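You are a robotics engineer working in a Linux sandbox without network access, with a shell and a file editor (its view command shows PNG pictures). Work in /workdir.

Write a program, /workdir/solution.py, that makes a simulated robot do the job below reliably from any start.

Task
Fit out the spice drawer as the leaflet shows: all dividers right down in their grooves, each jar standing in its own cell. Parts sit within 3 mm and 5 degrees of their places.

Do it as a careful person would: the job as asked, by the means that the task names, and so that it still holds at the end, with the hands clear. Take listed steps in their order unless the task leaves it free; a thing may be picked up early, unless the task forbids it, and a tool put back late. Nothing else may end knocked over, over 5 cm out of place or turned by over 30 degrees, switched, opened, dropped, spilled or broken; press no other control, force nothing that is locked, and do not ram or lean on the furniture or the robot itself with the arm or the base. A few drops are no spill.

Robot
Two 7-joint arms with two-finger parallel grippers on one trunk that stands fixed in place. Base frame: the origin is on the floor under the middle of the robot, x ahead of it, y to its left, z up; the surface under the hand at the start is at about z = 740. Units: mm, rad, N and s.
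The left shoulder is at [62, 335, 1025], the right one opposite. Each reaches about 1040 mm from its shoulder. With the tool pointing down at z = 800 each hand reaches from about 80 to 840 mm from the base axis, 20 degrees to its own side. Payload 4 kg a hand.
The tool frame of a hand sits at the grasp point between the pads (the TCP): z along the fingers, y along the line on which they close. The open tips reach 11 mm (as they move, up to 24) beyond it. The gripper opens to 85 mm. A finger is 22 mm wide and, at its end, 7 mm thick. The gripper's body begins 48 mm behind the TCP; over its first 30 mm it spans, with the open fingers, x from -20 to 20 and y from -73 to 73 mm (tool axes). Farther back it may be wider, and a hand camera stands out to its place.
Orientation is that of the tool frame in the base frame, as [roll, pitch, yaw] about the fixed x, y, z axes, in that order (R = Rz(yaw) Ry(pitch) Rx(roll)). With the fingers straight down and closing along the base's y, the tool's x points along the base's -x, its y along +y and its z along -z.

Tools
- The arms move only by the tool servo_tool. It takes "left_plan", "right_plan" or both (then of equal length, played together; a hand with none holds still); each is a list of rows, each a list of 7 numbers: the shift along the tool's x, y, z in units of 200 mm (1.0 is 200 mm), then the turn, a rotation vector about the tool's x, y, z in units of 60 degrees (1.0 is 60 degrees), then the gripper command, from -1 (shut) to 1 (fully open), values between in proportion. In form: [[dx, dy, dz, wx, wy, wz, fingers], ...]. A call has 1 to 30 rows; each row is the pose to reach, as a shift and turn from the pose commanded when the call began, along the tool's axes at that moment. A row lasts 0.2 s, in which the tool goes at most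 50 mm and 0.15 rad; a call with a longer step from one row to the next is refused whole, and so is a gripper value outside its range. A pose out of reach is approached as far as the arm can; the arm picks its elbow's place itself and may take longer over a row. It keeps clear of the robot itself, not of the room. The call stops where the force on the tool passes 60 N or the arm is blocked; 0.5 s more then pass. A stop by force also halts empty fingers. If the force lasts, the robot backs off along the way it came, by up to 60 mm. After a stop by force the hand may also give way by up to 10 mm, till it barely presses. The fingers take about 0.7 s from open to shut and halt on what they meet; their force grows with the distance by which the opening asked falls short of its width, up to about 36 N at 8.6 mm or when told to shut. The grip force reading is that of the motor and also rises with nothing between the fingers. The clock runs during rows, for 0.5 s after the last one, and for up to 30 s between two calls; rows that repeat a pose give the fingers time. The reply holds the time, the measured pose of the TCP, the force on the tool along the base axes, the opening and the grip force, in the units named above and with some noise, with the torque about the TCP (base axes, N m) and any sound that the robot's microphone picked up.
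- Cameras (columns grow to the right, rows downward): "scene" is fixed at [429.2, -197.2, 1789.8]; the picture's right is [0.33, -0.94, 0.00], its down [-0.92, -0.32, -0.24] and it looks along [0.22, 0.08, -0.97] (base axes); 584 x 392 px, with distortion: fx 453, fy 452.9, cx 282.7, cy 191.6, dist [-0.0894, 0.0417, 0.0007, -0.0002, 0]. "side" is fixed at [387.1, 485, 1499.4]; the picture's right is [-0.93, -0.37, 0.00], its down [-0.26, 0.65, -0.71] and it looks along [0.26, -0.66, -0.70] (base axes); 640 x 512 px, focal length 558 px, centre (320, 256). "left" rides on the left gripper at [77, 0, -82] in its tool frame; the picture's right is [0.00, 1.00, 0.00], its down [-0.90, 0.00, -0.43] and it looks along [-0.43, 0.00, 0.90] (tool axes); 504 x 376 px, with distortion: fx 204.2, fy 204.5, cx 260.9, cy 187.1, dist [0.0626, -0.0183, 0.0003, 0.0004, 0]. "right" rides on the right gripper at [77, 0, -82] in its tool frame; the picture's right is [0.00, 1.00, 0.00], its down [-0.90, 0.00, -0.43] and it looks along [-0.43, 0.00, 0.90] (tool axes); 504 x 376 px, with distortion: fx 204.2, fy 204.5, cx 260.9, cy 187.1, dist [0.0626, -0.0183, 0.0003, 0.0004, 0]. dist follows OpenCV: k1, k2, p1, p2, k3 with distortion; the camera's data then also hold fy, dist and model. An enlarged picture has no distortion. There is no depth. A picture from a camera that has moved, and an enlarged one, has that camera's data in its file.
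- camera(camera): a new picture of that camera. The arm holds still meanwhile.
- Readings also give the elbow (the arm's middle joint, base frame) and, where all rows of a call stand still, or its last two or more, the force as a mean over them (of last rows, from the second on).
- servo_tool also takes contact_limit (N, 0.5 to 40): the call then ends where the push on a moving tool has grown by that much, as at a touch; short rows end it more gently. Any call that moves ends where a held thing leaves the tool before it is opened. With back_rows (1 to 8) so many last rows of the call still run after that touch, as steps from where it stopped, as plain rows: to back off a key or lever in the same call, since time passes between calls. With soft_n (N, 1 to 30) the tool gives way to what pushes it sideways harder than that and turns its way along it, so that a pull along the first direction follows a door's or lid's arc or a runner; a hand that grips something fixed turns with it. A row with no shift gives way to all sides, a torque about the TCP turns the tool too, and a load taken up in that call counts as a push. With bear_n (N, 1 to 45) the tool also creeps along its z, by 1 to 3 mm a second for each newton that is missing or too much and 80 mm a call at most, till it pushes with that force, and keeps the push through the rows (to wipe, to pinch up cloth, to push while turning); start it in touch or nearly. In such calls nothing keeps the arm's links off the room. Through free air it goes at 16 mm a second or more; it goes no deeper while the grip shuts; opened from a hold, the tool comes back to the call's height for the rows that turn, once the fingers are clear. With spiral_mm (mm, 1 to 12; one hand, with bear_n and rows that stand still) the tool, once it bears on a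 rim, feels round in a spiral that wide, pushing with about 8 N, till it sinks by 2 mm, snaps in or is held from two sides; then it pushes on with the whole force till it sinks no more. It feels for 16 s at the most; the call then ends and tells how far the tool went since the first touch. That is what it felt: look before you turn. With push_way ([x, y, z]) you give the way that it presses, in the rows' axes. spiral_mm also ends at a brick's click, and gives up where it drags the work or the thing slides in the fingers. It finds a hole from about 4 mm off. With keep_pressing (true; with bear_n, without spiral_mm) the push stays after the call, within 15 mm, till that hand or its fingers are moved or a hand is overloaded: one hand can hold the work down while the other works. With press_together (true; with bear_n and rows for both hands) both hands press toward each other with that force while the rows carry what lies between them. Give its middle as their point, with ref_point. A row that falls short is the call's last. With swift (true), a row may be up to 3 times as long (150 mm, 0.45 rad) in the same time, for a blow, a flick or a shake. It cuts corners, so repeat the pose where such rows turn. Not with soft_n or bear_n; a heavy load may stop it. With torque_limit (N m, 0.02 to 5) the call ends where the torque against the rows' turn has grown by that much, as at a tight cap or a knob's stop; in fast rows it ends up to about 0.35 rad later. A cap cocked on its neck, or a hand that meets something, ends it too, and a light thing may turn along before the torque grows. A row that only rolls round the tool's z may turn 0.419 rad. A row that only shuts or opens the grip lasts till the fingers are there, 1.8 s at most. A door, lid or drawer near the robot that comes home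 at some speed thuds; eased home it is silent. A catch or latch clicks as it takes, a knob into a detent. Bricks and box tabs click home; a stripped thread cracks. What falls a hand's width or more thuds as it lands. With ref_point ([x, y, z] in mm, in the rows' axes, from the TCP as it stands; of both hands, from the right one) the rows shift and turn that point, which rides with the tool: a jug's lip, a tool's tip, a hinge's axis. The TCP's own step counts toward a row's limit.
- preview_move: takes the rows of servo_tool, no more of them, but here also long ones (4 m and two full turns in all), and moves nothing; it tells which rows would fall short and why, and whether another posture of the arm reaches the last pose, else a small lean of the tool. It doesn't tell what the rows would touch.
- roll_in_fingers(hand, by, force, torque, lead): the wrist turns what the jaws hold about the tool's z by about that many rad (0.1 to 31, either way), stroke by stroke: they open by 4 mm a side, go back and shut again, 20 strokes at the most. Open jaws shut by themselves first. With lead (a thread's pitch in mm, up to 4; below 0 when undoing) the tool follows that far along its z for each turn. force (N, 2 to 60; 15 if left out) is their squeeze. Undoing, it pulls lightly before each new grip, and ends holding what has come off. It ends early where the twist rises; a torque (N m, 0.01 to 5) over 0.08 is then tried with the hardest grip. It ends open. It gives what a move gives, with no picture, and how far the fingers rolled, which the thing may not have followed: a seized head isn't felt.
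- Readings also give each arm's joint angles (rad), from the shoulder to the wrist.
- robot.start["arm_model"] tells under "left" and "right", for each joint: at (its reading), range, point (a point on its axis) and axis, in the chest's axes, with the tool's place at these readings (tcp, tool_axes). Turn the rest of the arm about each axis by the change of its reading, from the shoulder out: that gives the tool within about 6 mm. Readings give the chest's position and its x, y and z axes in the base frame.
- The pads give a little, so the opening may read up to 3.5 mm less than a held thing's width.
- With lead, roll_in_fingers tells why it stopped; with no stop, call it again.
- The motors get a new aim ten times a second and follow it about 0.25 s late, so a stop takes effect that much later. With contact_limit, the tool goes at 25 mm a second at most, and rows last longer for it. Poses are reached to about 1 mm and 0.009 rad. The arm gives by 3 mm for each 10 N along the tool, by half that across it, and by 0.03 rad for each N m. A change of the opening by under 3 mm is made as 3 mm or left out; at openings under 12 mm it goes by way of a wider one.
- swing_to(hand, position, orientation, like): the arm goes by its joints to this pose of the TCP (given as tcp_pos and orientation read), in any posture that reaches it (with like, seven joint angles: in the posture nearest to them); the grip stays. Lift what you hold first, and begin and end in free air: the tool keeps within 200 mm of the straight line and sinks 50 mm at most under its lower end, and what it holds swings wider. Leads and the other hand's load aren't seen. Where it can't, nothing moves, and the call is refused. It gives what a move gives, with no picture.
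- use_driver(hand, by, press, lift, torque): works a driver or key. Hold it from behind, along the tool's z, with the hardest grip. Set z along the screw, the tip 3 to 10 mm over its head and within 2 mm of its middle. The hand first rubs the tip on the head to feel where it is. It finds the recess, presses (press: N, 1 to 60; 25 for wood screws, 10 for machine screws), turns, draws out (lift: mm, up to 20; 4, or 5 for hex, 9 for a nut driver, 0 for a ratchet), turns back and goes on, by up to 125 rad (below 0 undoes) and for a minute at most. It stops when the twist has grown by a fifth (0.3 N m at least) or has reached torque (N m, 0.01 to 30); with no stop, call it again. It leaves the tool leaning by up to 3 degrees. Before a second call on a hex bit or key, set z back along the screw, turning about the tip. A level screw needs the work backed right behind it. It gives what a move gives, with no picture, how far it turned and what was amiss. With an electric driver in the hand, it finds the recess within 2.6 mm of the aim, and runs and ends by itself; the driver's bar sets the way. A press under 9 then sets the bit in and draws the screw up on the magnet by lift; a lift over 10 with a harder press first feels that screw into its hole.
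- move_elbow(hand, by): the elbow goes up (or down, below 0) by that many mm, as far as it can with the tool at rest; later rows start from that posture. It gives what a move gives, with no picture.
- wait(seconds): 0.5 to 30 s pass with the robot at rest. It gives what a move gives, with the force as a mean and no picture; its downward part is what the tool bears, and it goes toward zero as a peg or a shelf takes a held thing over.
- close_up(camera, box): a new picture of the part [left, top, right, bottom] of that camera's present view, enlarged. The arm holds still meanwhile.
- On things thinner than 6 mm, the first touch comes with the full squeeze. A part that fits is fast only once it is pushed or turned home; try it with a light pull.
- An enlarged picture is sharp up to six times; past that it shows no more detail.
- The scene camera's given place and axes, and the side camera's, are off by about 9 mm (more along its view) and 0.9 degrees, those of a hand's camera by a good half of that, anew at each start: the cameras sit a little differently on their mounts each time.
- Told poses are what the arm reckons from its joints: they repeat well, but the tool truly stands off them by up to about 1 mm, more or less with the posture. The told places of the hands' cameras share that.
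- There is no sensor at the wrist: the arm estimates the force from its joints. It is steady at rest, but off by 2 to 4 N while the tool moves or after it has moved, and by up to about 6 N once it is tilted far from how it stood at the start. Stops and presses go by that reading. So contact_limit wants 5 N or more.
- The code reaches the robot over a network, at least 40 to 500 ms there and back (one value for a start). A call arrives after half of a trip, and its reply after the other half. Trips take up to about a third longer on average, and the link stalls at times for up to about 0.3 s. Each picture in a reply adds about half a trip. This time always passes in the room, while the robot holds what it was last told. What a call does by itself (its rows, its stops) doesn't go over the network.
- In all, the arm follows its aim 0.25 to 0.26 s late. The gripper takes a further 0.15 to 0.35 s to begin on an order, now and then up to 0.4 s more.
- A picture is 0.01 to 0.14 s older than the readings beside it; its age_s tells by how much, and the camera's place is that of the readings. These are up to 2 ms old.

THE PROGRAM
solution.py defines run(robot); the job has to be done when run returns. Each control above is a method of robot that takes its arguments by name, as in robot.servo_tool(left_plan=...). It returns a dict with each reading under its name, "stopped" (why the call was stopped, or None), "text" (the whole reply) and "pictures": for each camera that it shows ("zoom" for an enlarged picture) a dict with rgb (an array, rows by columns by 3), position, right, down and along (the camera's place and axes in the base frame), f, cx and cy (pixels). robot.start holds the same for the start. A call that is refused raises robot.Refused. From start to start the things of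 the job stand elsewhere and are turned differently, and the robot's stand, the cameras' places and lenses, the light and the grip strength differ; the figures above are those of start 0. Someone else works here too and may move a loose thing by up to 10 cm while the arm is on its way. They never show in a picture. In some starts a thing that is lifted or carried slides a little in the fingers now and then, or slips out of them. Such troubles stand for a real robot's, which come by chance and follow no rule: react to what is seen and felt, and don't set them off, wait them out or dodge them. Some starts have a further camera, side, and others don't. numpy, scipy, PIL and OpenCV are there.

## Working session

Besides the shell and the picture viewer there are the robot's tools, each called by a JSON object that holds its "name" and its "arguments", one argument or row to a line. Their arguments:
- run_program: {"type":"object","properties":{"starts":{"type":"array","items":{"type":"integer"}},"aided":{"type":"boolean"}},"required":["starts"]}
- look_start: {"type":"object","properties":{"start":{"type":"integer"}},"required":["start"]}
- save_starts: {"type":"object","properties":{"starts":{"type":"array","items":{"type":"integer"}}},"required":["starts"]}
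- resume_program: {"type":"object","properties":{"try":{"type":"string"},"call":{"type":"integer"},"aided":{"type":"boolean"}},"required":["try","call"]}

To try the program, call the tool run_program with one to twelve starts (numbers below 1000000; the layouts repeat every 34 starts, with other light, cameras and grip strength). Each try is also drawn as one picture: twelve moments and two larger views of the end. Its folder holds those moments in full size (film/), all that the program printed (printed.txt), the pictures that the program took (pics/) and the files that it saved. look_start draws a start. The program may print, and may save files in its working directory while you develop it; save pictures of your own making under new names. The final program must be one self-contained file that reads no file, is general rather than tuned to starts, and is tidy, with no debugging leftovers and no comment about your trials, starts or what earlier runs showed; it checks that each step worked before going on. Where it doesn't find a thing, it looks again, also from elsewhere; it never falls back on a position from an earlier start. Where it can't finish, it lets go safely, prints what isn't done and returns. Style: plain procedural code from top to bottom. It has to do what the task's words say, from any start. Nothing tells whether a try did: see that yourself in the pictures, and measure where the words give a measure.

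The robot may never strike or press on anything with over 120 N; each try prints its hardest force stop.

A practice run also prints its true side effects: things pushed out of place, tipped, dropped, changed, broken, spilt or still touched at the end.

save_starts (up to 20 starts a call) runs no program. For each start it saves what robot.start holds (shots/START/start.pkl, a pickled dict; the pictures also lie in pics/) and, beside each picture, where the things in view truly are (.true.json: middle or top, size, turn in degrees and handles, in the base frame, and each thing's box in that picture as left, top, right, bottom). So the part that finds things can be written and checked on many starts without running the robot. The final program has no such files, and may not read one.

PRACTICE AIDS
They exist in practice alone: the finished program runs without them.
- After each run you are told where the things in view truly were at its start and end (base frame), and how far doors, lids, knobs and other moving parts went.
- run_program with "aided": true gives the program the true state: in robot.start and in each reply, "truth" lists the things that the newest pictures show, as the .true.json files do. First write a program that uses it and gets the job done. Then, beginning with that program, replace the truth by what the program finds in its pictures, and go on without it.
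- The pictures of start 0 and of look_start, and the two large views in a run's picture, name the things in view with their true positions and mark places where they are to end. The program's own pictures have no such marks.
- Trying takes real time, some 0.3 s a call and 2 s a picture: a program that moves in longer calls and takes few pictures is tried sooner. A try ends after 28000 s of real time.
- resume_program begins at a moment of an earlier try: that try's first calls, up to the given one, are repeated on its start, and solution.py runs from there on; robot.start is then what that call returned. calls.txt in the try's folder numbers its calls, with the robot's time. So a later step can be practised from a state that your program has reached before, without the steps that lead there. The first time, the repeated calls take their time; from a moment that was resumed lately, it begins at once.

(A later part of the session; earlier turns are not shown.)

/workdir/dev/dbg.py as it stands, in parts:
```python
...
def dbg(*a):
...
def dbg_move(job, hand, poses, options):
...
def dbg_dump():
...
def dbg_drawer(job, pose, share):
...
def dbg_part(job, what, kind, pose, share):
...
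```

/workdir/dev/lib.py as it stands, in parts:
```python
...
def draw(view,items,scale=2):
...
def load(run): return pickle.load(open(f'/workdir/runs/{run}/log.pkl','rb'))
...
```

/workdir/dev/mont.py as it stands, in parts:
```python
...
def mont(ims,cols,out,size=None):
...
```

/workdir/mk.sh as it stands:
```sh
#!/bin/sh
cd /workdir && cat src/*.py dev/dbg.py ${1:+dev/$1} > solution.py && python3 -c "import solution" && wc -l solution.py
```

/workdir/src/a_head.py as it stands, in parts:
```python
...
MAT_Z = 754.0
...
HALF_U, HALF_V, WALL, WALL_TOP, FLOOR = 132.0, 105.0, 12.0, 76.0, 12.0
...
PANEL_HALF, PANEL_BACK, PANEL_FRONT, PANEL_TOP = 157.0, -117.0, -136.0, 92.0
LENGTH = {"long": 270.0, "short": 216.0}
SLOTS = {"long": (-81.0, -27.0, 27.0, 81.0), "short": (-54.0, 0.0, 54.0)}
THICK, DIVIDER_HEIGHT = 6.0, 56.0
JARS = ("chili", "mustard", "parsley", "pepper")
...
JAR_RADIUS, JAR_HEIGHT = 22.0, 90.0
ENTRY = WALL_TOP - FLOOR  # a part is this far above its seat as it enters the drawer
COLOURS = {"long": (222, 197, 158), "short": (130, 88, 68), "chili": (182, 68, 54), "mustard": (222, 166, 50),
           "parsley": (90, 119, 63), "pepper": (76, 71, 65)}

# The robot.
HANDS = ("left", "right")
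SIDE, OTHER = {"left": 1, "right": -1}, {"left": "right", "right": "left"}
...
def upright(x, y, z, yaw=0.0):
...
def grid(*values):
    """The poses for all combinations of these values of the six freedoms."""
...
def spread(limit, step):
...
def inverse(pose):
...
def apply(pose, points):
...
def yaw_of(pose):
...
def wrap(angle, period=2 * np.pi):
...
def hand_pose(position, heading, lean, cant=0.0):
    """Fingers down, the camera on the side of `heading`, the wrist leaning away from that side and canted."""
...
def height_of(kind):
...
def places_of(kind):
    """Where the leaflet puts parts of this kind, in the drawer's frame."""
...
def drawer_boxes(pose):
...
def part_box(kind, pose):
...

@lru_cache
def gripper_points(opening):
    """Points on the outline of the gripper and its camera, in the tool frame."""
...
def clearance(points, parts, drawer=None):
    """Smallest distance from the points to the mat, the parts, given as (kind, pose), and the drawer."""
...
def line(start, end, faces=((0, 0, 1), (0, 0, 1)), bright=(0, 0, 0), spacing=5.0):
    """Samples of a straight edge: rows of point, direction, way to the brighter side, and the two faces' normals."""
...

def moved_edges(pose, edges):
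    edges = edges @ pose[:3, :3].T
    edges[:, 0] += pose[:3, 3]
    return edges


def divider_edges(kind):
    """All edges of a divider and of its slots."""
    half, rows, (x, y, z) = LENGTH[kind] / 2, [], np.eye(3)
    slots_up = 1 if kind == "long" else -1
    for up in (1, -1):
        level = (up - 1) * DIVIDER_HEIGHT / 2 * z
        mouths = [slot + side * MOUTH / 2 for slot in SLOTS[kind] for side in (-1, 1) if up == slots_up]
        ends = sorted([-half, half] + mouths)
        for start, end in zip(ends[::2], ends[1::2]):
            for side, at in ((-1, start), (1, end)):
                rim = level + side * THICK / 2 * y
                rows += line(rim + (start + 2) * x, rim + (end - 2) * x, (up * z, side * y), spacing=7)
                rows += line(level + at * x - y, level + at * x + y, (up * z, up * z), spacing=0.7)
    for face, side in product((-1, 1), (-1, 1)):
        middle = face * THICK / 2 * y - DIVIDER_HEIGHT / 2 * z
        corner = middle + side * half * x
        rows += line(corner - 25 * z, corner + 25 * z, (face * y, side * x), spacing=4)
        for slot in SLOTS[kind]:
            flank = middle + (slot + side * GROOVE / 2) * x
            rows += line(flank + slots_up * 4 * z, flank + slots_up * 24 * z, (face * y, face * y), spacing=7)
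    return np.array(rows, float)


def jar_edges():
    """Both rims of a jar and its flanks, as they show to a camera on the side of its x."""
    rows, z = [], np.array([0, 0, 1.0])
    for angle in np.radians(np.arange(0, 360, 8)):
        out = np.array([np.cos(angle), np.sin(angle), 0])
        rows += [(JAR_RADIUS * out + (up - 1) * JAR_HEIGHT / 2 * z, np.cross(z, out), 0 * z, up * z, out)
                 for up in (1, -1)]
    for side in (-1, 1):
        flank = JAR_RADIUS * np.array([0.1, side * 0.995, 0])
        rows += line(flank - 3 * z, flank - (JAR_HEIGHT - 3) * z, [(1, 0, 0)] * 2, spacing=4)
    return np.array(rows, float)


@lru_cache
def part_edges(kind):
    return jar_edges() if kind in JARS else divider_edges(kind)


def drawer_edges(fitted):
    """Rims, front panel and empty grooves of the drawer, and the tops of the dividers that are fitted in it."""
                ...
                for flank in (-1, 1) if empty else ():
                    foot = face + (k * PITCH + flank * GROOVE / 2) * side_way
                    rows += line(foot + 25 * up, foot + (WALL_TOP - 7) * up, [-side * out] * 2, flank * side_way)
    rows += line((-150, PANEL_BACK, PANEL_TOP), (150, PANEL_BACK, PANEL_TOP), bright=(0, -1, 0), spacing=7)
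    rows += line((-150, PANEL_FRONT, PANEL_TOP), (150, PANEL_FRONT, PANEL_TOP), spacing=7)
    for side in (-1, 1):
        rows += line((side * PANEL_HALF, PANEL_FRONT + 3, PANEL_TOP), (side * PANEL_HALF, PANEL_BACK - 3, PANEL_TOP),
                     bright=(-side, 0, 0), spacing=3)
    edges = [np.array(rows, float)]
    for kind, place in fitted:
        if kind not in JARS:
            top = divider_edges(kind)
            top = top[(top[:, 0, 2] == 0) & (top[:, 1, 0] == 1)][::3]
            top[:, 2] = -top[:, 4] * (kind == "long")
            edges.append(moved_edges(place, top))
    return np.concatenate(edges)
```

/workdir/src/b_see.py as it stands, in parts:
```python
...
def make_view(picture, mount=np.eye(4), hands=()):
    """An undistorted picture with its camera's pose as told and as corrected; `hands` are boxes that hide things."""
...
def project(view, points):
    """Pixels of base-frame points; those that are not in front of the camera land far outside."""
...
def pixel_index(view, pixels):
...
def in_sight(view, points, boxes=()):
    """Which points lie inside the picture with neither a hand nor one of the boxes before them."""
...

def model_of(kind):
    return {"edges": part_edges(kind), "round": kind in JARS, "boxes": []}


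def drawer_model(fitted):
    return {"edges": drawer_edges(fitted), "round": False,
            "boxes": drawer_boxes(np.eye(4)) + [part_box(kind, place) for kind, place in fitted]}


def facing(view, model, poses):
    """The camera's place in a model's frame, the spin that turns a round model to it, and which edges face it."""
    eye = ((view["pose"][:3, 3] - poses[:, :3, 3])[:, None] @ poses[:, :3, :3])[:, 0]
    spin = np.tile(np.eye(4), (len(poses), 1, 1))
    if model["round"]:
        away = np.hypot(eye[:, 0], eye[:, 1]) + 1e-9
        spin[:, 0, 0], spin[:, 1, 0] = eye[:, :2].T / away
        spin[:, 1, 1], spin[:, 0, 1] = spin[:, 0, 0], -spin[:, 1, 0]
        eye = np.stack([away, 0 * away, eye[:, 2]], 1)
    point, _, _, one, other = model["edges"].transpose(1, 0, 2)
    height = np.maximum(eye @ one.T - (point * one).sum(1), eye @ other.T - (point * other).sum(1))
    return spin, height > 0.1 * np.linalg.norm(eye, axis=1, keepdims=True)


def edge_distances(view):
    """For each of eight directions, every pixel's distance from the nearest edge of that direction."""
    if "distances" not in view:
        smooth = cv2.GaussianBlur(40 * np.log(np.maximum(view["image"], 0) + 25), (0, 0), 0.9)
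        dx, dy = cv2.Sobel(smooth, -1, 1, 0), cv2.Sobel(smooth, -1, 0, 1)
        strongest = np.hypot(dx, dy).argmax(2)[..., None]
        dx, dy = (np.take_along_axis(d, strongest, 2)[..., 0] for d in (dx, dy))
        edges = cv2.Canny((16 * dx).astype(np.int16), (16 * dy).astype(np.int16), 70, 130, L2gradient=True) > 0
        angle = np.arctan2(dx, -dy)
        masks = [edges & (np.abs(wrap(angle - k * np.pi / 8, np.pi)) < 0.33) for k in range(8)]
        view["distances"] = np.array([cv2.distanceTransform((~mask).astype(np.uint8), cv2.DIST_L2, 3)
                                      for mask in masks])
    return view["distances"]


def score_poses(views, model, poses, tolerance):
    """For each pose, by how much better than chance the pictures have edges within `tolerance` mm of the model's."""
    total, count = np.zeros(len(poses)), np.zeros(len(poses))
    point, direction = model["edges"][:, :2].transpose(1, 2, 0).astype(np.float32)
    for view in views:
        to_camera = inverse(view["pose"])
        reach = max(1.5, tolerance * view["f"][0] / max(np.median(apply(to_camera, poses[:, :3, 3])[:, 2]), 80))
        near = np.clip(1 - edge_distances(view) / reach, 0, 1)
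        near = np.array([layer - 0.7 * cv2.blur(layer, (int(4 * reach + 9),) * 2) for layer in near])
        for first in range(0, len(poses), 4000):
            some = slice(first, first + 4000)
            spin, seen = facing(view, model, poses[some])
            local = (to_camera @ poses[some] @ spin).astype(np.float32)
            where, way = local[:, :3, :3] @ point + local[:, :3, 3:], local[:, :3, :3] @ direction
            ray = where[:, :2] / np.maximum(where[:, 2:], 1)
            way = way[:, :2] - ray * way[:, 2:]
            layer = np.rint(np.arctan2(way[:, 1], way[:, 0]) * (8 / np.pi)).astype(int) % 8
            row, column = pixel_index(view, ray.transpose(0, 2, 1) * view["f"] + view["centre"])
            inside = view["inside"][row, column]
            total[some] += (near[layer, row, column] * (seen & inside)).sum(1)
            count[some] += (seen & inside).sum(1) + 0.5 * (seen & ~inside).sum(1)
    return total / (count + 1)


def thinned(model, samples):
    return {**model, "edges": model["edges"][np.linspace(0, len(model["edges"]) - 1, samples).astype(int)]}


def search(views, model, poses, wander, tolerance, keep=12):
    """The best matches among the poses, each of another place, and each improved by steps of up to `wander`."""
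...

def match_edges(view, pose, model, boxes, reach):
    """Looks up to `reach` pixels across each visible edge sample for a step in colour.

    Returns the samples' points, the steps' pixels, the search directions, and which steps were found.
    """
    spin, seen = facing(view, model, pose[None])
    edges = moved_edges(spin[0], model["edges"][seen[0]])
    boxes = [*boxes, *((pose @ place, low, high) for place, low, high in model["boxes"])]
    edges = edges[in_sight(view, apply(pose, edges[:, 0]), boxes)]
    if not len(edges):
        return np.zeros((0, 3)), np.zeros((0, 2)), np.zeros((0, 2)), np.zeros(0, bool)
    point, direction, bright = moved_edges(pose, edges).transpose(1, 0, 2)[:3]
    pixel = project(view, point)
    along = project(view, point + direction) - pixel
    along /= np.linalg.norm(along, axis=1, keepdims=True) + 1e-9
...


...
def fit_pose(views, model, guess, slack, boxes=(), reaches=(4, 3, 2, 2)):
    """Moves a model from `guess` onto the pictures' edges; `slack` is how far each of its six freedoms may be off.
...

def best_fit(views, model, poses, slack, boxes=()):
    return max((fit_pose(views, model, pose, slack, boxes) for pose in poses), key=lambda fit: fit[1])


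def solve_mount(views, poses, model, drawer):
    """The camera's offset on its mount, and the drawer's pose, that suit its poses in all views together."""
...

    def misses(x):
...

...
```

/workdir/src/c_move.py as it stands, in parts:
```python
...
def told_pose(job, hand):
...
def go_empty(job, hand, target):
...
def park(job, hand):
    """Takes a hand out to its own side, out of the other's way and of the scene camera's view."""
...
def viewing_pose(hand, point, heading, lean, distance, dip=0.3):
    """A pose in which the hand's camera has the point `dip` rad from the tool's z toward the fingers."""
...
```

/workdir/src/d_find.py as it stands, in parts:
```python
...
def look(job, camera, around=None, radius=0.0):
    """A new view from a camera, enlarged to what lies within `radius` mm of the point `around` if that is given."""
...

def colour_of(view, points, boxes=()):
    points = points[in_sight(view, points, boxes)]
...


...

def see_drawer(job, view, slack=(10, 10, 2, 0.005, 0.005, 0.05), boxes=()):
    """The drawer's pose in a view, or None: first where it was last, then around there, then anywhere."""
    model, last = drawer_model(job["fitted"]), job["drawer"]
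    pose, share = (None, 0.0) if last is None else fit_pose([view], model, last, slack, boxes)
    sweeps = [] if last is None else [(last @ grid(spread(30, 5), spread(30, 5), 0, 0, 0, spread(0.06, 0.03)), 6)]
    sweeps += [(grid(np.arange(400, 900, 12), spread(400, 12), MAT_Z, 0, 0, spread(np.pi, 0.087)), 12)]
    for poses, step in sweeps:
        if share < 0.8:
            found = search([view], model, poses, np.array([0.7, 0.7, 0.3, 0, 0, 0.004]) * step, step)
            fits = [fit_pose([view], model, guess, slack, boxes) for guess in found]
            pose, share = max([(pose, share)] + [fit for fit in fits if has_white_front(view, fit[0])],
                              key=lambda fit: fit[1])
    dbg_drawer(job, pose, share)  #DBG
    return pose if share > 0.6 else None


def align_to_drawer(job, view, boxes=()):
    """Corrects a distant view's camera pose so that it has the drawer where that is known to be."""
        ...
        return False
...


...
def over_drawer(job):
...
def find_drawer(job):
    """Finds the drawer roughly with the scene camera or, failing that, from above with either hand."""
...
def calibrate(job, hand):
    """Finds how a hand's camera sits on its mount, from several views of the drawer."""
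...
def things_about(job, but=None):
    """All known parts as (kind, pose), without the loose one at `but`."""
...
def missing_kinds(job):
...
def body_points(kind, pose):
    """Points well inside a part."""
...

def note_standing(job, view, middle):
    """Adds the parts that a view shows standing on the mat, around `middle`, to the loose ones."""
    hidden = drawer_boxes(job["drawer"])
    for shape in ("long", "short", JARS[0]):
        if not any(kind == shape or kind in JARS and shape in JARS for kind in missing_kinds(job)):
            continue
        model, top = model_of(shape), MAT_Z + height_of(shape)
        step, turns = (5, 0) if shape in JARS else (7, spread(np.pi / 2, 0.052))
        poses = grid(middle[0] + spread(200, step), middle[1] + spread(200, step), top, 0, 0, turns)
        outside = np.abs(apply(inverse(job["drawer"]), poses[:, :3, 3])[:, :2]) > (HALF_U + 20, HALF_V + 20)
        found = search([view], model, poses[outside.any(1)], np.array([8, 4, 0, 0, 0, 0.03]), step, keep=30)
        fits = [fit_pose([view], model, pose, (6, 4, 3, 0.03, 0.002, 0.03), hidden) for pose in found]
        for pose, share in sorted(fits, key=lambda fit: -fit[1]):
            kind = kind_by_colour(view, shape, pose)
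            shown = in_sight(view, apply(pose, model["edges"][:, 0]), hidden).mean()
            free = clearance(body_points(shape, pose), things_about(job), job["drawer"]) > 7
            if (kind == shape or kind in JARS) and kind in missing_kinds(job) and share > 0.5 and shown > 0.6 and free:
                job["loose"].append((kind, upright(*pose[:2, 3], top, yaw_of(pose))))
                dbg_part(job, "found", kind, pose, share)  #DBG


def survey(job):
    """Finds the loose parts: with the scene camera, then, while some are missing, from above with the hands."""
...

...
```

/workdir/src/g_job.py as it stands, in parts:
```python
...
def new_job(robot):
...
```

```bash
cd /workdir && python3 - <<'E'
def sub(p,a,b):
    s=open(p).read(); assert a in s,(p,a); open(p,'w').write(s.replace(a,b))
def between(p,a,b,new):
    s=open(p).read(); i=s.index(a); j=s.index(b,i) if b else len(s); open(p,'w').write(s[:i]+new+s[j:])
p='src/a_head.py'
between(p,'COLOURS = {','\n# The robot','''LABEL = (-40.5, -67.0)
# Lowest and highest log(red / green), log(blue / green) and log(brightness) of each colour.
COLOURS = {"long": ((-0.02, -0.48, 4.45), (0.28, -0.15, 6)), "short": ((0.23, -0.85, 3.3), (0.75, -0.1, 5.0)),
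           "chili": ((0.7, -0.7, 3.5), (2, 0.2, 6)), "mustard": ((0, -4, 4.0), (0.55, -0.8, 6)),
           "parsley": ((-0.8, -1.3, 3.3), (-0.16, -0.4, 6)), "pepper": ((-0.02, -0.28, 2.5), (0.26, 0.06, 4.55)),
           "white": ((-0.15, -0.16, 4.6), (0.17, 0.15, 6))}
''')
sub(p,'''def moved_edges(''','''def patch(xs, ys, zs, normal):
    """Samples of a surface, in rows like those of an edge but with no direction."""
    return [(point, (0, 0, 0), (0, 0, 0), normal, normal) for point in product(xs, ys, zs)]


def moved_edges(''')
sub(p,'''    """All edges of a divider and of its slots."""''','''    """All edges of a divider and of its slots, and its surfaces."""''')
sub(p,'''(face * y, face * y), spacing=7)
    return np.array(rows, float)''','''(face * y, face * y), spacing=7)
    solid = [at for at in np.linspace(5 - half, half - 5, 21) if np.abs(np.subtract(SLOTS[kind], at)).min() > 8]
    for side in (-1, 1):
        rows += patch(solid, [side * THICK / 2], [-14, -42], side * y)
        rows += patch(solid, [0], [(side - 1) * DIVIDER_HEIGHT / 2], side * z)
    return np.array(rows, float)''')
between(p,'def jar_edges','@lru_cache\ndef part_edges','''def jar_edges():
    """The rims, label, flanks and surfaces of a jar, as they show to a camera on the side of its x."""
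    rows, (x, _, z) = [], np.eye(3)
    for angle in np.radians(np.arange(0, 360, 10)):
        out = np.array([np.cos(angle), np.sin(angle), 0])
        for radius, level, face, bright in ((21.2, 0, z, 0 * z), (21, 2 - JAR_HEIGHT, -z, 0 * z),
                                            (JAR_RADIUS, LABEL[0], out, -z), (JAR_RADIUS, LABEL[1], out, z)):
            rows.append((radius * out + level * z, np.cross(z, out), bright, face, out))
    for side in (-1, 1):
        flank = JAR_RADIUS * np.array([0.1, side * 0.99, 0])
        rows += line(flank - 3 * z, flank - (JAR_HEIGHT - 5) * z, [x / 4] * 2, spacing=5)
        rows += patch((-11, 0, 11), (-11, 0, 11), [(side - 1) * JAR_HEIGHT / 2], side * z)
    rows += patch([19], (-11, 0, 11), (-8, -20, -32, -76), x / 3)
    return np.array(rows, float)


''')
sub(p,'''    edges = [np.array(rows, float)]''','''    rows += patch(range(-108, 109, 12), [(PANEL_BACK + PANEL_FRONT) / 2], [PANEL_TOP], (0, 0, 1))
    edges = [np.array(rows, float)]''')

p='src/b_see.py'
between(p,'def model_of','def facing','''def model_of(kind):
    return {"edges": part_edges(kind), "colour": kind, "round": kind in JARS, "boxes": []}


def drawer_model(fitted):
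    return {"edges": drawer_edges(fitted), "colour": "white", "round": False,
            "boxes": drawer_boxes(np.eye(4)) + [part_box(kind, place) for kind, place in fitted]}


def colour_mask(view, colour):
    if colour not in view:
        red, green, blue = np.log(np.maximum(cv2.GaussianBlur(view["image"], (0, 0), 0.7), 0) + 2).transpose(2, 0, 1)
        hue = np.dstack([red - green, blue - green, np.maximum(red, green)])
        view[colour] = cv2.inRange(hue, *COLOURS[colour]) > 0
    return view[colour]


''')
between(p,'def edge_distances','def thinned','''def edge_distances(view):
    """For each of eight directions, every pixel's distance from the nearest edge of that direction."""
    if "distances" not in view:
        smooth = 50 * np.log(cv2.GaussianBlur(np.maximum(view["image"], 0), (0, 0), 1.0) + 60)
        dx, dy = cv2.Sobel(smooth, -1, 1, 0), cv2.Sobel(smooth, -1, 0, 1)
        strongest = np.hypot(dx, dy).argmax(2)[..., None]
        dx, dy = (np.take_along_axis(d, strongest, 2)[..., 0] for d in (dx, dy))
        edges = cv2.Canny((16 * dx).astype(np.int16), (16 * dy).astype(np.int16), 80, 140, L2gradient=True) > 0
        angle = np.arctan2(dx, -dy)
        masks = [edges & (np.abs(wrap(angle - k * np.pi / 8, np.pi)) < 0.33) for k in range(8)]
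        view["distances"] = np.array([cv2.distanceTransform((~mask).astype(np.uint8), cv2.DIST_L2, 3)
                                      for mask in masks])
    return view["distances"]


def score_poses(views, model, poses, tolerance):
    """For each pose, how well the pictures have the model's colour, and edges within `tolerance` mm of its edges."""
    total, count = np.zeros((len(poses), 2)), np.zeros((len(poses), 2))
    point, direction = model["edges"][:, :2].transpose(1, 2, 0).astype(np.float32)
    is_edge = direction.any(0)
    sorts = np.stack([is_edge, ~is_edge], 1).astype(np.float32)
    for view in views:
        to_camera = inverse(view["pose"])
        reach = max(1.5, tolerance * view["f"][0] / max(np.median(apply(to_camera, poses[:, :3, 3])[:, 2]), 80))
        near = np.clip(1 - edge_distances(view) / reach, 0, 1)
        colour = cv2.dilate(colour_mask(view, model["colour"]).astype(np.float32), np.ones((int(reach) | 1,) * 2))
        near = np.array([layer - 0.7 * cv2.blur(layer, (int(4 * reach + 9),) * 2) for layer in near] + [colour])
        for first in range(0, len(poses), 4000):
            some = slice(first, first + 4000)
            spin, seen = facing(view, model, poses[some])
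            local = (to_camera @ poses[some] @ spin).astype(np.float32)
            where, way = local[:, :3, :3] @ point + local[:, :3, 3:], local[:, :3, :3] @ direction
            ray = where[:, :2] / np.maximum(where[:, 2:], 1)
            way = way[:, :2] - ray * way[:, 2:]
            layer = np.where(is_edge, np.rint(np.arctan2(way[:, 1], way[:, 0]) * (8 / np.pi)).astype(int) % 8, 8)
            row, column = pixel_index(view, ray.transpose(0, 2, 1) * view["f"] + view["centre"])
            inside = view["inside"][row, column]
            total[some] += (near[layer, row, column] * (seen & inside)) @ sorts
            count[some] += (seen * (0.5 + 0.5 * inside)) @ sorts
    return total / (count + 1) @ (1, 0.4)


''')
between(p,'def match_edges','    if not len(edges)','''def visible_samples(view, pose, model, boxes):
    """The model's samples that a view shows: those of its edges, and the points of its surfaces."""
    spin, seen = facing(view, model, pose[None])
    rows = moved_edges(spin[0], model["edges"][seen[0]])
    boxes = [*boxes, *((pose @ place, low, high) for place, low, high in model["boxes"])]
    rows = rows[in_sight(view, apply(pose, rows[:, 0]), boxes)]
    return rows[rows[:, 1].any(1)], rows[~rows[:, 1].any(1), 0]


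def colour_share(views, model, pose, boxes=()):
    """How much of the model's visible surface has its colour."""
    hits = [colour_mask(view, model["colour"])[pixel_index(view, project(view, apply(pose, points)))]
            for view in views for points in visible_samples(view, pose, model, boxes)[1:]]
    return np.concatenate(hits).sum() / (sum(map(len, hits)) + 0.5)


def match_edges(view, pose, model, boxes, reach):
    """Looks up to `reach` pixels across each visible edge sample for a step in colour.

    Returns the samples' points, the steps' pixels, the search directions, and which steps were found.
    """
    edges = visible_samples(view, pose, model, boxes)[0]
''')
between(p,'def best_fit','def solve_mount','''def fits_among(views, model, poses, slack, boxes=()):
    """The fits from these first guesses, as (pose, merit), the best first. Wrong colours take from the merit."""
    fits = [fit_pose(views, model, pose, slack, boxes) for pose in poses]
    fits = [(pose, share * min(1, 0.2 + colour_share(views, model, pose, boxes))) for pose, share in fits]
    return sorted(fits, key=lambda fit: -fit[1])


''')

p='src/d_find.py'
between(p,'def colour_of','def align_to_drawer','''def see_drawer(job, view, slack=(10, 10, 2, 0.005, 0.005, 0.05), boxes=()):
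    """The drawer's pose in a view, or None: first where it was last, then around there, then anywhere."""
    model, last = drawer_model(job["fitted"]), job["drawer"]
    fits = [(None, 0.0)] if last is None else fits_among([view], model, [last], slack, boxes)
    near = grid(spread(30, 6), spread(30, 6), spread(slack[2], 6), 0, 0, spread(0.06, 0.03))
    anywhere = grid(np.arange(400, 900, 12), spread(400, 12), MAT_Z, 0, 0, spread(np.pi, 0.087))
    for poses, step, enough in [(last @ near, 6, 0.9)] * (last is not None) + [(anywhere, 12, 0.7)]:
        if max(merit for _, merit in fits) < enough:
            found = search([view], model, poses, np.array([0.7, 0.7, 0.05 * slack[2], 0, 0, 0.004]) * step, step)
            fits += fits_among([view], model, found, slack, boxes)
    pose, merit = max(fits, key=lambda fit: fit[1])
    dbg_drawer(job, pose, merit)  #DBG
    return pose if merit > 0.6 else None


''')
sub(p,'''    for poses, step, enough in [(last @ near, 6, 0.9)] * (last is not None) + [(anywhere, 12, 0.7)]:''','''    for poses, step, enough in ([] if last is None else [(last @ near, 6, 0.9)]) + [(anywhere, 12, 0.7)]:''')
between(p,'def note_standing','def survey','''def note_standing(job, view, middle):
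    """Adds the parts that a view shows standing on the mat, around `middle`, to the loose ones."""
    hidden = drawer_boxes(job["drawer"])
    for kind in dict.fromkeys(missing_kinds(job)):
        model, top = model_of(kind), MAT_Z + height_of(kind)
        step, turns = (5, 0) if kind in JARS else (7, spread(np.pi / 2, 0.052))
        poses = grid(middle[0] + spread(200, step), middle[1] + spread(200, step), top, 0, 0, turns)
        outside = np.abs(apply(inverse(job["drawer"]), poses[:, :3, 3])[:, :2]) > (HALF_U + 20, HALF_V + 20)
        wander = np.array([15 if kind in LENGTH else 4, 4, 0, 0, 0, 0.03])
        found = search([view], model, poses[outside.any(1)], wander, step, keep=8 * len(places_of(kind)))
        for pose, merit in fits_among([view], model, found, (6, 4, 3, 0.03, 0.002, 0.03), hidden):
            shown = in_sight(view, apply(pose, model["edges"][:, 0]), hidden).mean()
            free = clearance(body_points(kind, pose), things_about(job), job["drawer"]) > 11
            if kind in missing_kinds(job) and merit > 0.65 and shown > 0.6 and free:
                job["loose"].append((kind, upright(*pose[:2, 3], top, yaw_of(pose))))
                dbg_part(job, "found", kind, pose, merit)  #DBG
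            elif free and merit > 0.45: dbg_part(job, "   not", kind, pose, merit)  #DBG


''')
E
cat > dev/t_survey.py <<'E'
from lib import *
ims=[]
for run in sys.argv[1:]:
    run=run.split('/')[-1]; L=load(run); print('==',run)
    idx=[i for i,e in enumerate(L) if e['tag']=='survey' and e['camera']=='scene']
    if len(idx)<3: continue
    e=L[idx[0]]
    job=dict(drawer=e['drawer'],fitted=e['fitted'],loose=[],truth=e['truth'],mount={'scene':np.eye(4)})
    view=make_view(e['pic'])
    align_to_drawer(job,view); mount=inverse(view['told'])@view['pose']
    for i,hand in zip(idx[1:3],HANDS):
        v=make_view(L[i]['pic'],mount); n=len(job['loose']); job['truth']=L[i]['truth']; t=time.time()
        note_standing(job,v,over_drawer(job)+(0,SIDE[hand]*290,-40))
        ims.append(draw(v,[(model_of(k),p,(0,255,255)) for k,p in job['loose'][n:]],1))
    print('missing',missing_kinds(job))
mont(ims,4,'/workdir/tmp/a.png')
E
cd dev; time python3 t_survey.py 011_start14 ../runs/012* | sed 's/, /,/g'
```

```text
== 011_start14
  drawer 0.99 vs last [10.3,-0.8,-15.9,0.0,0.2,0.8] vs true [10.7,-1.1,-15.7,0.0,0.2,0.3]
  found long [727.1,165.0,811.3,-0.4,0.0,-0.5] 0.86 true [-0.1,0.2,-1.3] tilt 0
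  found long [776.7,78.4,816.3,1.3,-0.1,-0.5] 0.77 true [-50.7,-0.5,-6.2] tilt 0
  found long [788.2,121.3,812.9,0.8,-0.0,-0.6] 0.75 true [-61.3,-0.4,-2.8] tilt 0
     not short [557.5,156.5,811.6,-0.9,-0.8,89.3] 0.51 true [-475.5,-170.6,-5.3] tilt 0
     not short [557.0,101.3,811.4,-0.6,-0.7,89.4] 0.45 true [-420.6,-169.9,-3.6] tilt 0
  found chili [841.7,230.1,844.3,-0.3,0.1,-0.3] 0.91 true [-0.6,0.1,-0.3] tilt 0
  found mustard [765.0,230.4,846.3,-0.3,0.1,-0.3] 0.94 true [0.0,0.9,-2.3] tilt 0
  found parsley [690.2,231.7,842.5,-0.4,0.1,-0.8] 0.97 true [-1.1,-0.4,1.5] tilt 0
     not short [661.7,-363.0,813.4,-0.4,-0.1,-0.4] 0.55 true [60.3,-0.3,-3.4] tilt 0
     not short [662.9,-448.9,813.3,-0.2,-0.0,-0.6] 0.53 true [59.1,-0.4,-3.3] tilt 0
missing ['short','short','short','short','pepper']
== 012_start11
  drawer 0.95 vs last [-19.2,5.3,-3.9,0.4,0.6,0.2] vs true [-18.5,5.5,-4.1,0.4,0.6,-0.0]
  found long [584.6,197.0,812.7,-0.0,0.1,1.5] 0.87 true [-1.5,1.0,-2.7] tilt 0
  found long [583.5,240.1,812.3,0.0,0.1,1.5] 0.84 true [-1.4,1.0,-2.3] tilt 0
     not long [418.2,361.9,816.8,-0.4,-0.6,89.4] 0.62 true [-119.2,-164.7,-8.4] tilt 0
     not long [418.2,361.9,816.8,-0.4,-0.6,89.4] 0.61 true [-119.2,-164.7,-8.4] tilt 0
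     not short [591.2,147.8,813.4,1.0,-0.0,1.6] 0.58 true [-5.3,-393.3,3.3] tilt 0
  found chili [694.8,307.4,847.9,0.1,0.0,-1.2] 0.97 true [-0.8,2.5,-3.9] tilt 0
  found mustard [619.8,306.3,845.8,0.1,0.1,1.1] 0.96 true [-1.6,1.6,-1.8] tilt 0
  found parsley [550.1,312.4,849.0,-0.1,0.1,-2.2] 0.96 true [-1.2,2.7,-5.0] tilt 0
  found pepper [467.9,302.4,846.7,-0.3,0.0,0.0] 0.95 true [-1.9,0.8,-2.7] tilt 0
  found long [428.1,-207.3,811.2,-0.0,0.0,-88.4] 0.87 true [-357.8,166.8,-1.0] tilt 0
missing ['short','short','short','short']
== 012_start12
  drawer 0.87 vs last [-6.2,-7.8,-22.2,-0.8,0.2,-0.0] vs true [-8.1,-7.5,-22.5,-0.8,0.2,0.3]
  found long [725.7,209.9,811.9,0.2,0.0,4.4] 0.9 true [0.2,-2.0,-1.9] tilt 0
  found long [728.9,166.9,811.0,0.2,0.0,4.4] 0.75 true [-0.0,-2.0,-1.0] tilt 0
     not long [679.1,120.2,812.1,0.2,-0.0,4.4] 0.47 true [52.9,-2.3,-2.2] tilt 0
  found short [720.3,325.9,811.6,1.4,0.0,4.4] 0.67 true [-4.8,-603.8,13.0] tilt 0
  found short [705.3,122.3,812.6,0.2,0.0,4.4] 0.66 true [26.0,-401.5,-1.5] tilt 0
  found chili [833.9,284.3,845.6,0.0,0.1,0.1] 0.95 true [1.2,-2.4,-1.6] tilt 0
  found mustard [759.5,263.6,847.5,0.2,0.1,0.2] 0.95 true [1.6,-1.8,-3.5] tilt 0
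  found parsley [670.4,284.8,844.7,0.1,0.2,2.1] 0.88 true [0.6,-1.9,-0.7] tilt 0
     not long [951.3,-257.9,811.2,0.4,0.3,79.6] 0.48 true [334.0,284.1,-3.4] tilt 0
     not short [591.4,-345.8,813.8,0.5,-0.5,-86.7] 0.5 true [-16.9,174.5,-5.7] tilt 0
     not short [596.7,-351.1,816.2,-0.2,0.1,-86.0] 0.5 true [-20.4,170.3,-5.5] tilt 0
     not short [769.6,-344.1,815.6,0.6,0.1,21.4] 0.45 true [-8.0,-16.4,-5.4] tilt 0
missing ['long','short','short','pepper']
== 012_start13
  drawer 0.98 vs last [7.4,-10.9,-15.2,-0.4,-0.2,0.1] vs true [6.7,-9.3,-15.8,-0.4,-0.2,0.4]
  found long [706.6,79.4,811.7,-0.0,0.0,1.1] 0.89 true [1.3,-1.4,-1.7] tilt 0
  found long [705.7,122.3,812.0,0.0,0.0,1.1] 0.84 true [1.3,-1.3,-2.0] tilt 0
  found long [704.9,165.3,811.9,0.1,0.0,1.1] 0.8 true [1.1,-1.3,-1.9] tilt 0
     not short [535.5,202.5,812.3,0.2,0.2,91.5] 0.64 true [-529.2,-165.5,-1.3] tilt 0
  found chili [811.7,213.9,843.8,-0.5,0.1,0.5] 0.98 true [0.4,-1.5,0.2] tilt 0
  found mustard [741.7,231.5,845.8,0.0,0.1,-0.8] 0.97 true [1.4,-0.5,-1.8] tilt 0
  found parsley [659.5,225.6,842.7,-0.6,0.0,-0.4] 0.98 true [0.6,-2.1,1.3] tilt 0
  found pepper [590.3,230.7,842.1,-0.7,0.0,-0.7] 0.89 true [0.8,-2.1,1.8] tilt 0
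  found short [545.8,-355.3,812.8,0.2,-0.2,-88.8] 1.0 true [13.3,169.8,-3.5] tilt 0
  found short [656.8,-321.6,811.1,-0.0,-0.0,1.1] 0.66 true [58.2,-1.5,-1.1] tilt 0
     not short [657.5,-364.5,811.6,-0.1,0.0,1.2] 0.64 true [58.4,-1.7,-1.6] tilt 0
missing ['short','short']
== 012_start15
  drawer 0.9 vs last [5.5,-18.8,-0.4,-1.3,-0.7,0.5] vs true [5.5,-18.3,-1.2,-1.3,-0.7,0.2]
  found long [692.6,94.4,811.2,0.0,-0.0,0.8] 0.71 true [-0.6,-1.4,-1.2] tilt 0
     not long [743.3,138.1,811.2,0.0,-0.0,0.8] 0.49 true [-51.3,-1.4,-1.2] tilt 0
  found short [665.7,298.7,814.1,-1.7,-0.0,0.7] 0.78 true [23.7,-604.8,-22.4] tilt 0
  found short [664.4,138.0,816.7,-0.1,-0.0,0.8] 0.7 true [26.1,-445.4,-7.1] tilt 0
  found short [663.8,180.8,816.6,-0.0,-0.1,0.8] 0.69 true [25.9,-488.2,-6.7] tilt 0
  found chili [799.5,234.2,847.4,0.0,0.1,-1.3] 0.95 true [0.6,-1.2,-3.4] tilt 0
  found mustard [727.5,247.0,847.4,0.1,0.1,-0.5] 0.96 true [0.6,-1.1,-3.3] tilt 0
  found parsley [653.2,245.4,842.6,0.4,0.1,-1.3] 0.97 true [-1.0,-0.8,1.4] tilt 0
  found pepper [559.5,253.2,845.8,-0.3,0.2,-0.1] 0.9 true [-0.3,-1.0,-1.8] tilt 0
  found short [699.0,-433.8,812.0,-0.9,-0.1,0.8] 0.86 true [-0.0,-1.7,-2.0] tilt 0
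     not short [521.0,-353.3,811.5,-1.1,1.1,-89.3] 0.66 true [-1.0,177.7,2.8] tilt 0
     not short [520.9,-352.9,812.0,1.1,1.2,90.8] 0.64 true [0.6,-177.8,2.4] tilt 0
     not short [520.9,-352.7,812.2,-1.2,1.1,-89.2] 0.64 true [-0.4,177.8,2.4] tilt 0
     not short [696.5,-369.0,813.8,0.9,0.2,18.3] 0.51 true [7.4,17.1,-4.1] tilt 0
     not short [707.1,-347.1,811.7,-1.6,-0.4,26.0] 0.45 true [-9.4,2.2,-1.7] tilt 0
missing ['long','long']
== 012_start16
  drawer 0.88 vs last [16.6,-8.7,8.6,-0.5,-0.1,-0.3] vs true [15.9,-8.9,8.0,-0.5,-0.1,-0.0]
  found long [705.3,40.7,811.6,-0.0,0.0,1.2] 0.91 true [-0.3,-0.7,-1.6] tilt 0
  found long [753.9,84.4,815.0,0.7,-0.0,1.3] 0.82 true [-50.0,-0.7,-5.0] tilt 0
  found long [753.8,127.5,811.8,3.3,0.0,1.2] 0.8 true [-50.8,-2.1,-1.8] tilt 0
     not short [530.6,-2.4,813.0,-1.4,1.4,-88.8] 0.58 true [361.4,177.7,2.6] tilt 0
     not short [530.7,-2.1,812.5,-1.9,1.8,-88.7] 0.57 true [361.9,177.5,4.7] tilt 0
  found chili [814.4,194.5,846.9,-0.1,0.0,0.4] 0.93 true [1.6,0.6,-2.9] tilt 0
  found mustard [738.9,192.7,846.5,-0.1,0.1,-0.6] 0.91 true [1.1,0.4,-2.5] tilt 0
  found parsley [663.9,191.5,844.1,-0.2,0.1,-1.7] 0.88 true [0.2,-0.3,-0.1] tilt 0
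     not pepper [816.5,61.7,843.8,-1.0,0.0,1.8] 0.46 true [-224.3,135.2,2.4] tilt 0
  found short [717.3,-448.9,815.7,2.0,0.0,1.3] 0.74 true [-0.2,1.8,-5.8] tilt 0
     not short [658.3,-487.7,814.3,-0.4,-0.0,1.2] 0.56 true [59.6,-2.3,-4.3] tilt 0
missing ['short','short','short','pepper']
== 012_start17
  drawer 0.9 vs last [-11.9,-13.1,18.6,-0.6,0.3,-0.2] vs true [-12.1,-12.8,17.8,-0.6,0.3,-0.3]
  found long [838.2,120.0,812.7,0.3,-0.3,-87.1] 0.7 true [-10.3,-162.1,-1.6] tilt 0
     not long [622.7,163.1,812.1,0.2,0.0,2.8] 0.58 true [51.3,-0.8,-2.1] tilt 0
     not long [566.1,117.4,811.0,0.2,0.0,2.9] 0.58 true [110.0,-1.0,-1.0] tilt 0
  found chili [782.3,281.3,843.2,-0.6,0.1,0.1] 0.99 true [-0.2,-0.8,0.8] tilt 0
  found mustard [693.5,291.2,841.1,-0.2,0.1,-0.1] 0.94 true [0.5,-2.1,2.9] tilt 0
  found pepper [554.4,269.5,844.3,-0.2,0.0,-1.9] 0.85 true [-0.4,-1.4,-0.3] tilt 0
  found long [858.3,-280.5,812.8,0.2,-0.3,-87.2] 0.84 true [-410.9,-162.8,-1.7] tilt 0
     not short [646.7,-321.6,813.7,-0.1,-0.0,3.1] 0.65 true [51.3,-1.1,-3.7] tilt 0
     not short [649.5,-363.9,815.0,-0.1,-0.0,3.0] 0.61 true [50.5,-1.7,-5.0] tilt 0
missing ['long','short','short','short','short','parsley']
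== 012_start18
  drawer 0.91 vs last [-30.2,0.5,-4.9,-0.2,0.8,0.7] vs true [-30.1,0.5,-4.8,-0.2,0.8,0.6]
  found long [724.4,185.0,811.2,0.2,0.0,0.9] 0.92 true [-0.4,-0.1,-1.2] tilt 0
  found long [723.6,227.9,811.6,0.2,-0.0,0.9] 0.88 true [0.4,0.0,-1.6] tilt 0
  found long [722.7,270.4,812.4,0.2,-0.0,0.9] 0.88 true [0.3,0.4,-2.4] tilt 0
     not short [552.2,246.0,812.9,2.4,-2.3,-89.0] 0.56 true [464.0,167.9,-11.3] tilt 0
     not short [549.8,256.2,811.2,-1.2,-1.2,88.3] 0.53 true [-465.5,-193.5,-6.4] tilt 0
  found chili [835.6,338.0,846.0,-0.1,0.0,-0.5] 0.97 true [0.4,0.0,-2.0] tilt 0
  found mustard [760.3,337.3,844.6,0.2,0.1,1.5] 0.98 true [-0.2,-0.5,-0.6] tilt 0
  found parsley [682.0,319.9,845.8,-0.5,0.1,0.4] 0.91 true [0.1,0.6,-1.8] tilt 0
  found pepper [607.9,335.7,844.3,-0.5,0.0,-0.5] 0.94 true [0.1,-0.2,-0.3] tilt 0
  found short [737.9,-343.9,812.2,-0.3,-0.0,0.8] 0.97 true [-5.9,0.2,-2.2] tilt 0
  found short [552.0,-274.5,813.2,-0.7,0.7,-88.8] 0.67 true [-12.7,179.8,-0.3] tilt 0
missing ['short','short']
== 012_start3
== 012_start4
  drawer 0.88 vs last [-3.1,11.5,-3.3,0.5,0.3,0.7] vs true [-3.3,11.4,-3.5,0.5,0.3,-0.2]
  found long [738.5,71.2,811.6,-0.2,0.0,2.3] 0.84 true [-2.4,2.0,-1.6] tilt 0
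     not long [568.2,251.2,814.9,-0.7,-0.8,89.7] 0.51 true [-134.2,-166.0,-7.5] tilt 0
     not long [568.2,251.4,814.4,0.8,-0.7,-90.3] 0.51 true [134.5,166.0,-6.9] tilt 0
     not long [568.3,251.7,814.1,-0.6,-0.7,89.7] 0.5 true [-134.8,-166.0,-6.4] tilt 0
     not long [534.8,204.0,812.9,-0.6,-0.6,89.3] 0.49 true [-85.6,-199.8,-5.4] tilt 0
     not long [569.4,154.2,811.5,0.1,0.1,90.4] 0.48 true [-39.3,-164.3,-1.2] tilt 0
     not short [534.1,148.2,812.9,1.2,-1.1,-90.8] 0.58 true [513.9,231.5,-8.5] tilt 0
     not short [534.1,148.2,813.0,-1.1,-1.2,89.2] 0.58 true [-513.9,-231.6,-8.6] tilt 0
     not short [534.2,154.0,812.0,1.0,-1.0,-90.8] 0.54 true [519.8,231.5,-6.9] tilt 0
     not short [534.2,154.2,811.9,-1.0,-1.0,89.2] 0.54 true [-519.9,-231.5,-6.7] tilt 0
     not short [533.6,111.7,812.3,1.2,-1.2,-90.8] 0.54 true [477.4,231.5,-8.3] tilt 0
     not short [534.0,135.9,811.3,1.1,-1.0,-90.8] 0.53 true [501.7,231.4,-6.6] tilt 0
     not short [534.0,135.8,811.4,-1.0,-1.0,89.2] 0.52 true [-501.6,-231.4,-6.7] tilt 0
  found chili [847.4,184.0,845.1,-0.1,0.0,0.2] 0.97 true [-3.4,4.1,-1.1] tilt 0
  found mustard [756.7,196.4,846.6,0.0,0.0,0.6] 0.97 true [-3.6,3.7,-2.6] tilt 0
  found parsley [695.4,176.3,847.9,-0.2,0.1,1.4] 0.94 true [-3.2,3.9,-3.9] tilt 0
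  found pepper [620.3,175.4,844.2,-0.4,0.0,-1.1] 0.88 true [-4.3,0.8,-0.2] tilt 0
     not long [774.1,-564.7,813.3,-3.2,-0.1,2.4] 0.59 true [-11.4,596.5,29.6] tilt 0
     not long [527.7,-424.5,816.0,-0.0,0.0,89.3] 0.53 true [457.0,-204.8,-5.9] tilt 0
  found short [587.8,-432.4,815.6,-0.1,-0.1,92.5] 0.91 true [12.7,-174.9,-6.0] tilt 0
  found short [818.0,-368.5,811.1,-0.2,0.0,2.3] 0.82 true [-58.9,2.0,-1.1] tilt 0
     not short [527.8,-420.2,814.7,0.0,0.0,89.2] 0.49 true [11.4,-234.1,-4.5] tilt 0
     not short [527.8,-420.2,814.7,-0.0,0.0,-90.7] 0.49 true [-11.2,234.1,-4.6] tilt 0
missing ['long','long','short','short']
== 012_start6
== 012_start7
  drawer 0.93 vs last [-18.9,-17.6,-9.7,-0.8,0.4,0.4] vs true [-18.0,-17.2,-9.6,-0.8,0.4,0.4]
  found long [693.1,192.3,811.6,0.1,0.0,-1.0] 0.88 true [-1.1,0.6,-1.6] tilt 0
  found long [746.3,148.5,811.1,0.1,0.0,-1.0] 0.68 true [-55.3,0.4,-1.2] tilt 0
  found chili [817.8,250.9,845.8,-0.2,0.0,-0.2] 0.97 true [-0.8,1.3,-1.8] tilt 0
  found mustard [731.9,257.0,846.1,0.1,0.0,1.1] 0.97 true [-0.9,1.0,-2.1] tilt 0
  found parsley [655.7,258.2,847.0,-0.4,0.1,0.1] 0.94 true [-0.6,1.2,-3.0] tilt 0
     not pepper [580.6,261.5,843.2,-1.0,0.0,1.7] 0.59 true [-1.5,-0.7,0.8] tilt 0
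     not long [724.8,-494.4,813.9,-0.5,-0.0,2.0] 0.57 true [-12.8,602.4,1.7] tilt 0
  found short [711.1,-422.9,815.4,-4.4,-0.0,-1.0] 0.81 true [-27.1,3.0,-5.3] tilt 0
  found short [686.3,-379.8,813.6,-0.6,-0.0,-1.0] 0.76 true [-2.3,1.1,-3.5] tilt 0
     not short [698.4,-294.2,811.8,1.2,-0.0,-1.0] 0.53 true [-13.5,0.4,-1.8] tilt 0
     not short [688.3,-294.1,815.2,-0.2,-0.0,-1.0] 0.5 true [-3.3,1.2,-5.2] tilt 0
     not short [688.1,-294.1,813.8,-0.4,-0.0,-1.0] 0.48 true [-3.1,1.2,-3.8] tilt 0
missing ['long','short','short','pepper']
== 012_start8
  drawer 0.98 vs last [16.8,-19.3,10.1,-0.8,-0.6,0.1] vs true [16.2,-19.7,9.4,-0.8,-0.6,-0.0]
  found long [682.5,236.3,811.3,-0.1,0.0,0.9] 0.91 true [1.5,-0.3,-1.3] tilt 0
  found long [683.6,150.4,811.8,-0.2,0.0,0.9] 0.88 true [1.4,-0.3,-1.8] tilt 0
  found long [737.6,193.7,813.2,-0.2,-0.0,0.9] 0.66 true [-52.6,0.2,-3.2] tilt 0
     not long [513.3,315.2,817.0,-2.3,-2.4,90.5] 0.55 true [-80.8,-167.9,-15.7] tilt 0
     not long [513.6,343.9,817.6,-2.2,-2.3,90.2] 0.51 true [-108.6,-168.0,-15.8] tilt 0
     not long [513.4,315.6,815.6,-2.3,-2.4,90.5] 0.51 true [-81.1,-167.9,-14.3] tilt 0
  found chili [794.6,303.1,846.4,-0.3,0.0,1.8] 0.98 true [2.5,1.1,-2.4] tilt 0
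  found mustard [719.3,302.3,845.2,-0.1,0.1,-1.6] 0.99 true [1.8,-0.1,-1.2] tilt 0
  found parsley [648.7,289.7,844.9,-0.4,0.1,0.9] 0.93 true [1.3,-0.3,-0.9] tilt 0
  found pepper [567.8,302.0,842.2,-1.3,0.0,3.6] 0.72 true [1.2,-1.1,1.8] tilt 0
  found short [688.7,-248.9,814.7,-0.3,-0.0,1.0] 0.91 true [2.3,-0.9,-4.7] tilt 0
  found short [689.9,-292.0,813.7,-0.2,-0.0,1.0] 0.9 true [2.1,-0.9,-3.7] tilt 0
  found short [521.0,-206.2,815.5,-0.1,-0.1,90.9] 0.89 true [-46.5,-169.2,-5.9] tilt 0
  found short [692.2,-378.3,811.7,-0.3,-0.1,0.9] 0.86 true [0.7,-0.5,-1.7] tilt 0
missing []
real	1m18.408s
user	2m10.667s
sys	0m0.773s
```

```bash
cd /workdir && cat >> dev/dbg.py <<'E'
E
sed -i 's|"w", r\[hand + "_gripper_width"\],|"w", r[hand + "_gripper_width"], "q", np.round(r[hand + "_joint angles"], 1),|' dev/dbg.py
cat > dev/run3.py <<'E'

def run(robot):
    job = new_job(robot)
    job["truth"] = job["truth0"] = robot.start.get("truth")
    try:
        for hand, like in (("left", [-0.4, 0.3, 0.4, 1.6, 0, 1.4, 0]), ("right", [-0.4, 0.3, 0.4, 1.6, 0, 1.4, 0])):
            pose = hand_pose((400, SIDE[hand] * 620, 1050), SIDE[hand] * 0.3, 0.1)
            like = [-0.4, 0.3, 0.2, 1.6, 0, 1.4, 0]
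            job["now"] = robot.swing_to(hand=hand, position=pose[:3, 3].tolist(), orientation=Rotation.from_matrix(pose[:3, :3]).as_euler("xyz").tolist(), like=like)
            job["aim"][hand] = told_pose(job, hand); dbg_move(job, hand, [pose], {})
        job["tag"] = "find"; find_drawer(job)
        job["tag"] = "calib"
        for hand in HANDS: calibrate(job, hand)
        job["tag"] = "survey"
        for hand in HANDS:
            park(job, OTHER[hand])
            point = over_drawer(job) + (0, SIDE[hand] * 290, -40)
            for heading, lean in ((-0.9, 0.7), (0, 0.25), (0.9, 0.7)):
                go_empty(job, hand, viewing_pose(hand, point, SIDE[hand] * heading, lean, 300, 0.2))
                look(job, hand); look(job, hand, point, 250)
        print("DONE")
    except Setback as e:
        print("TROUBLE", job["now"]["time"], job["tag"], e)
    finally:
        dbg_dump(); print(" " * 3000)
E
./mk.sh run3.py; cat runs/012_start11/calls.txt | head -5
```

```text
1259 solution.py
1 6.3 s servo_tool
2 8.9 s servo_tool
3 15.3 s servo_tool
4 16.8 s servo_tool
5 17.0 s camera
```

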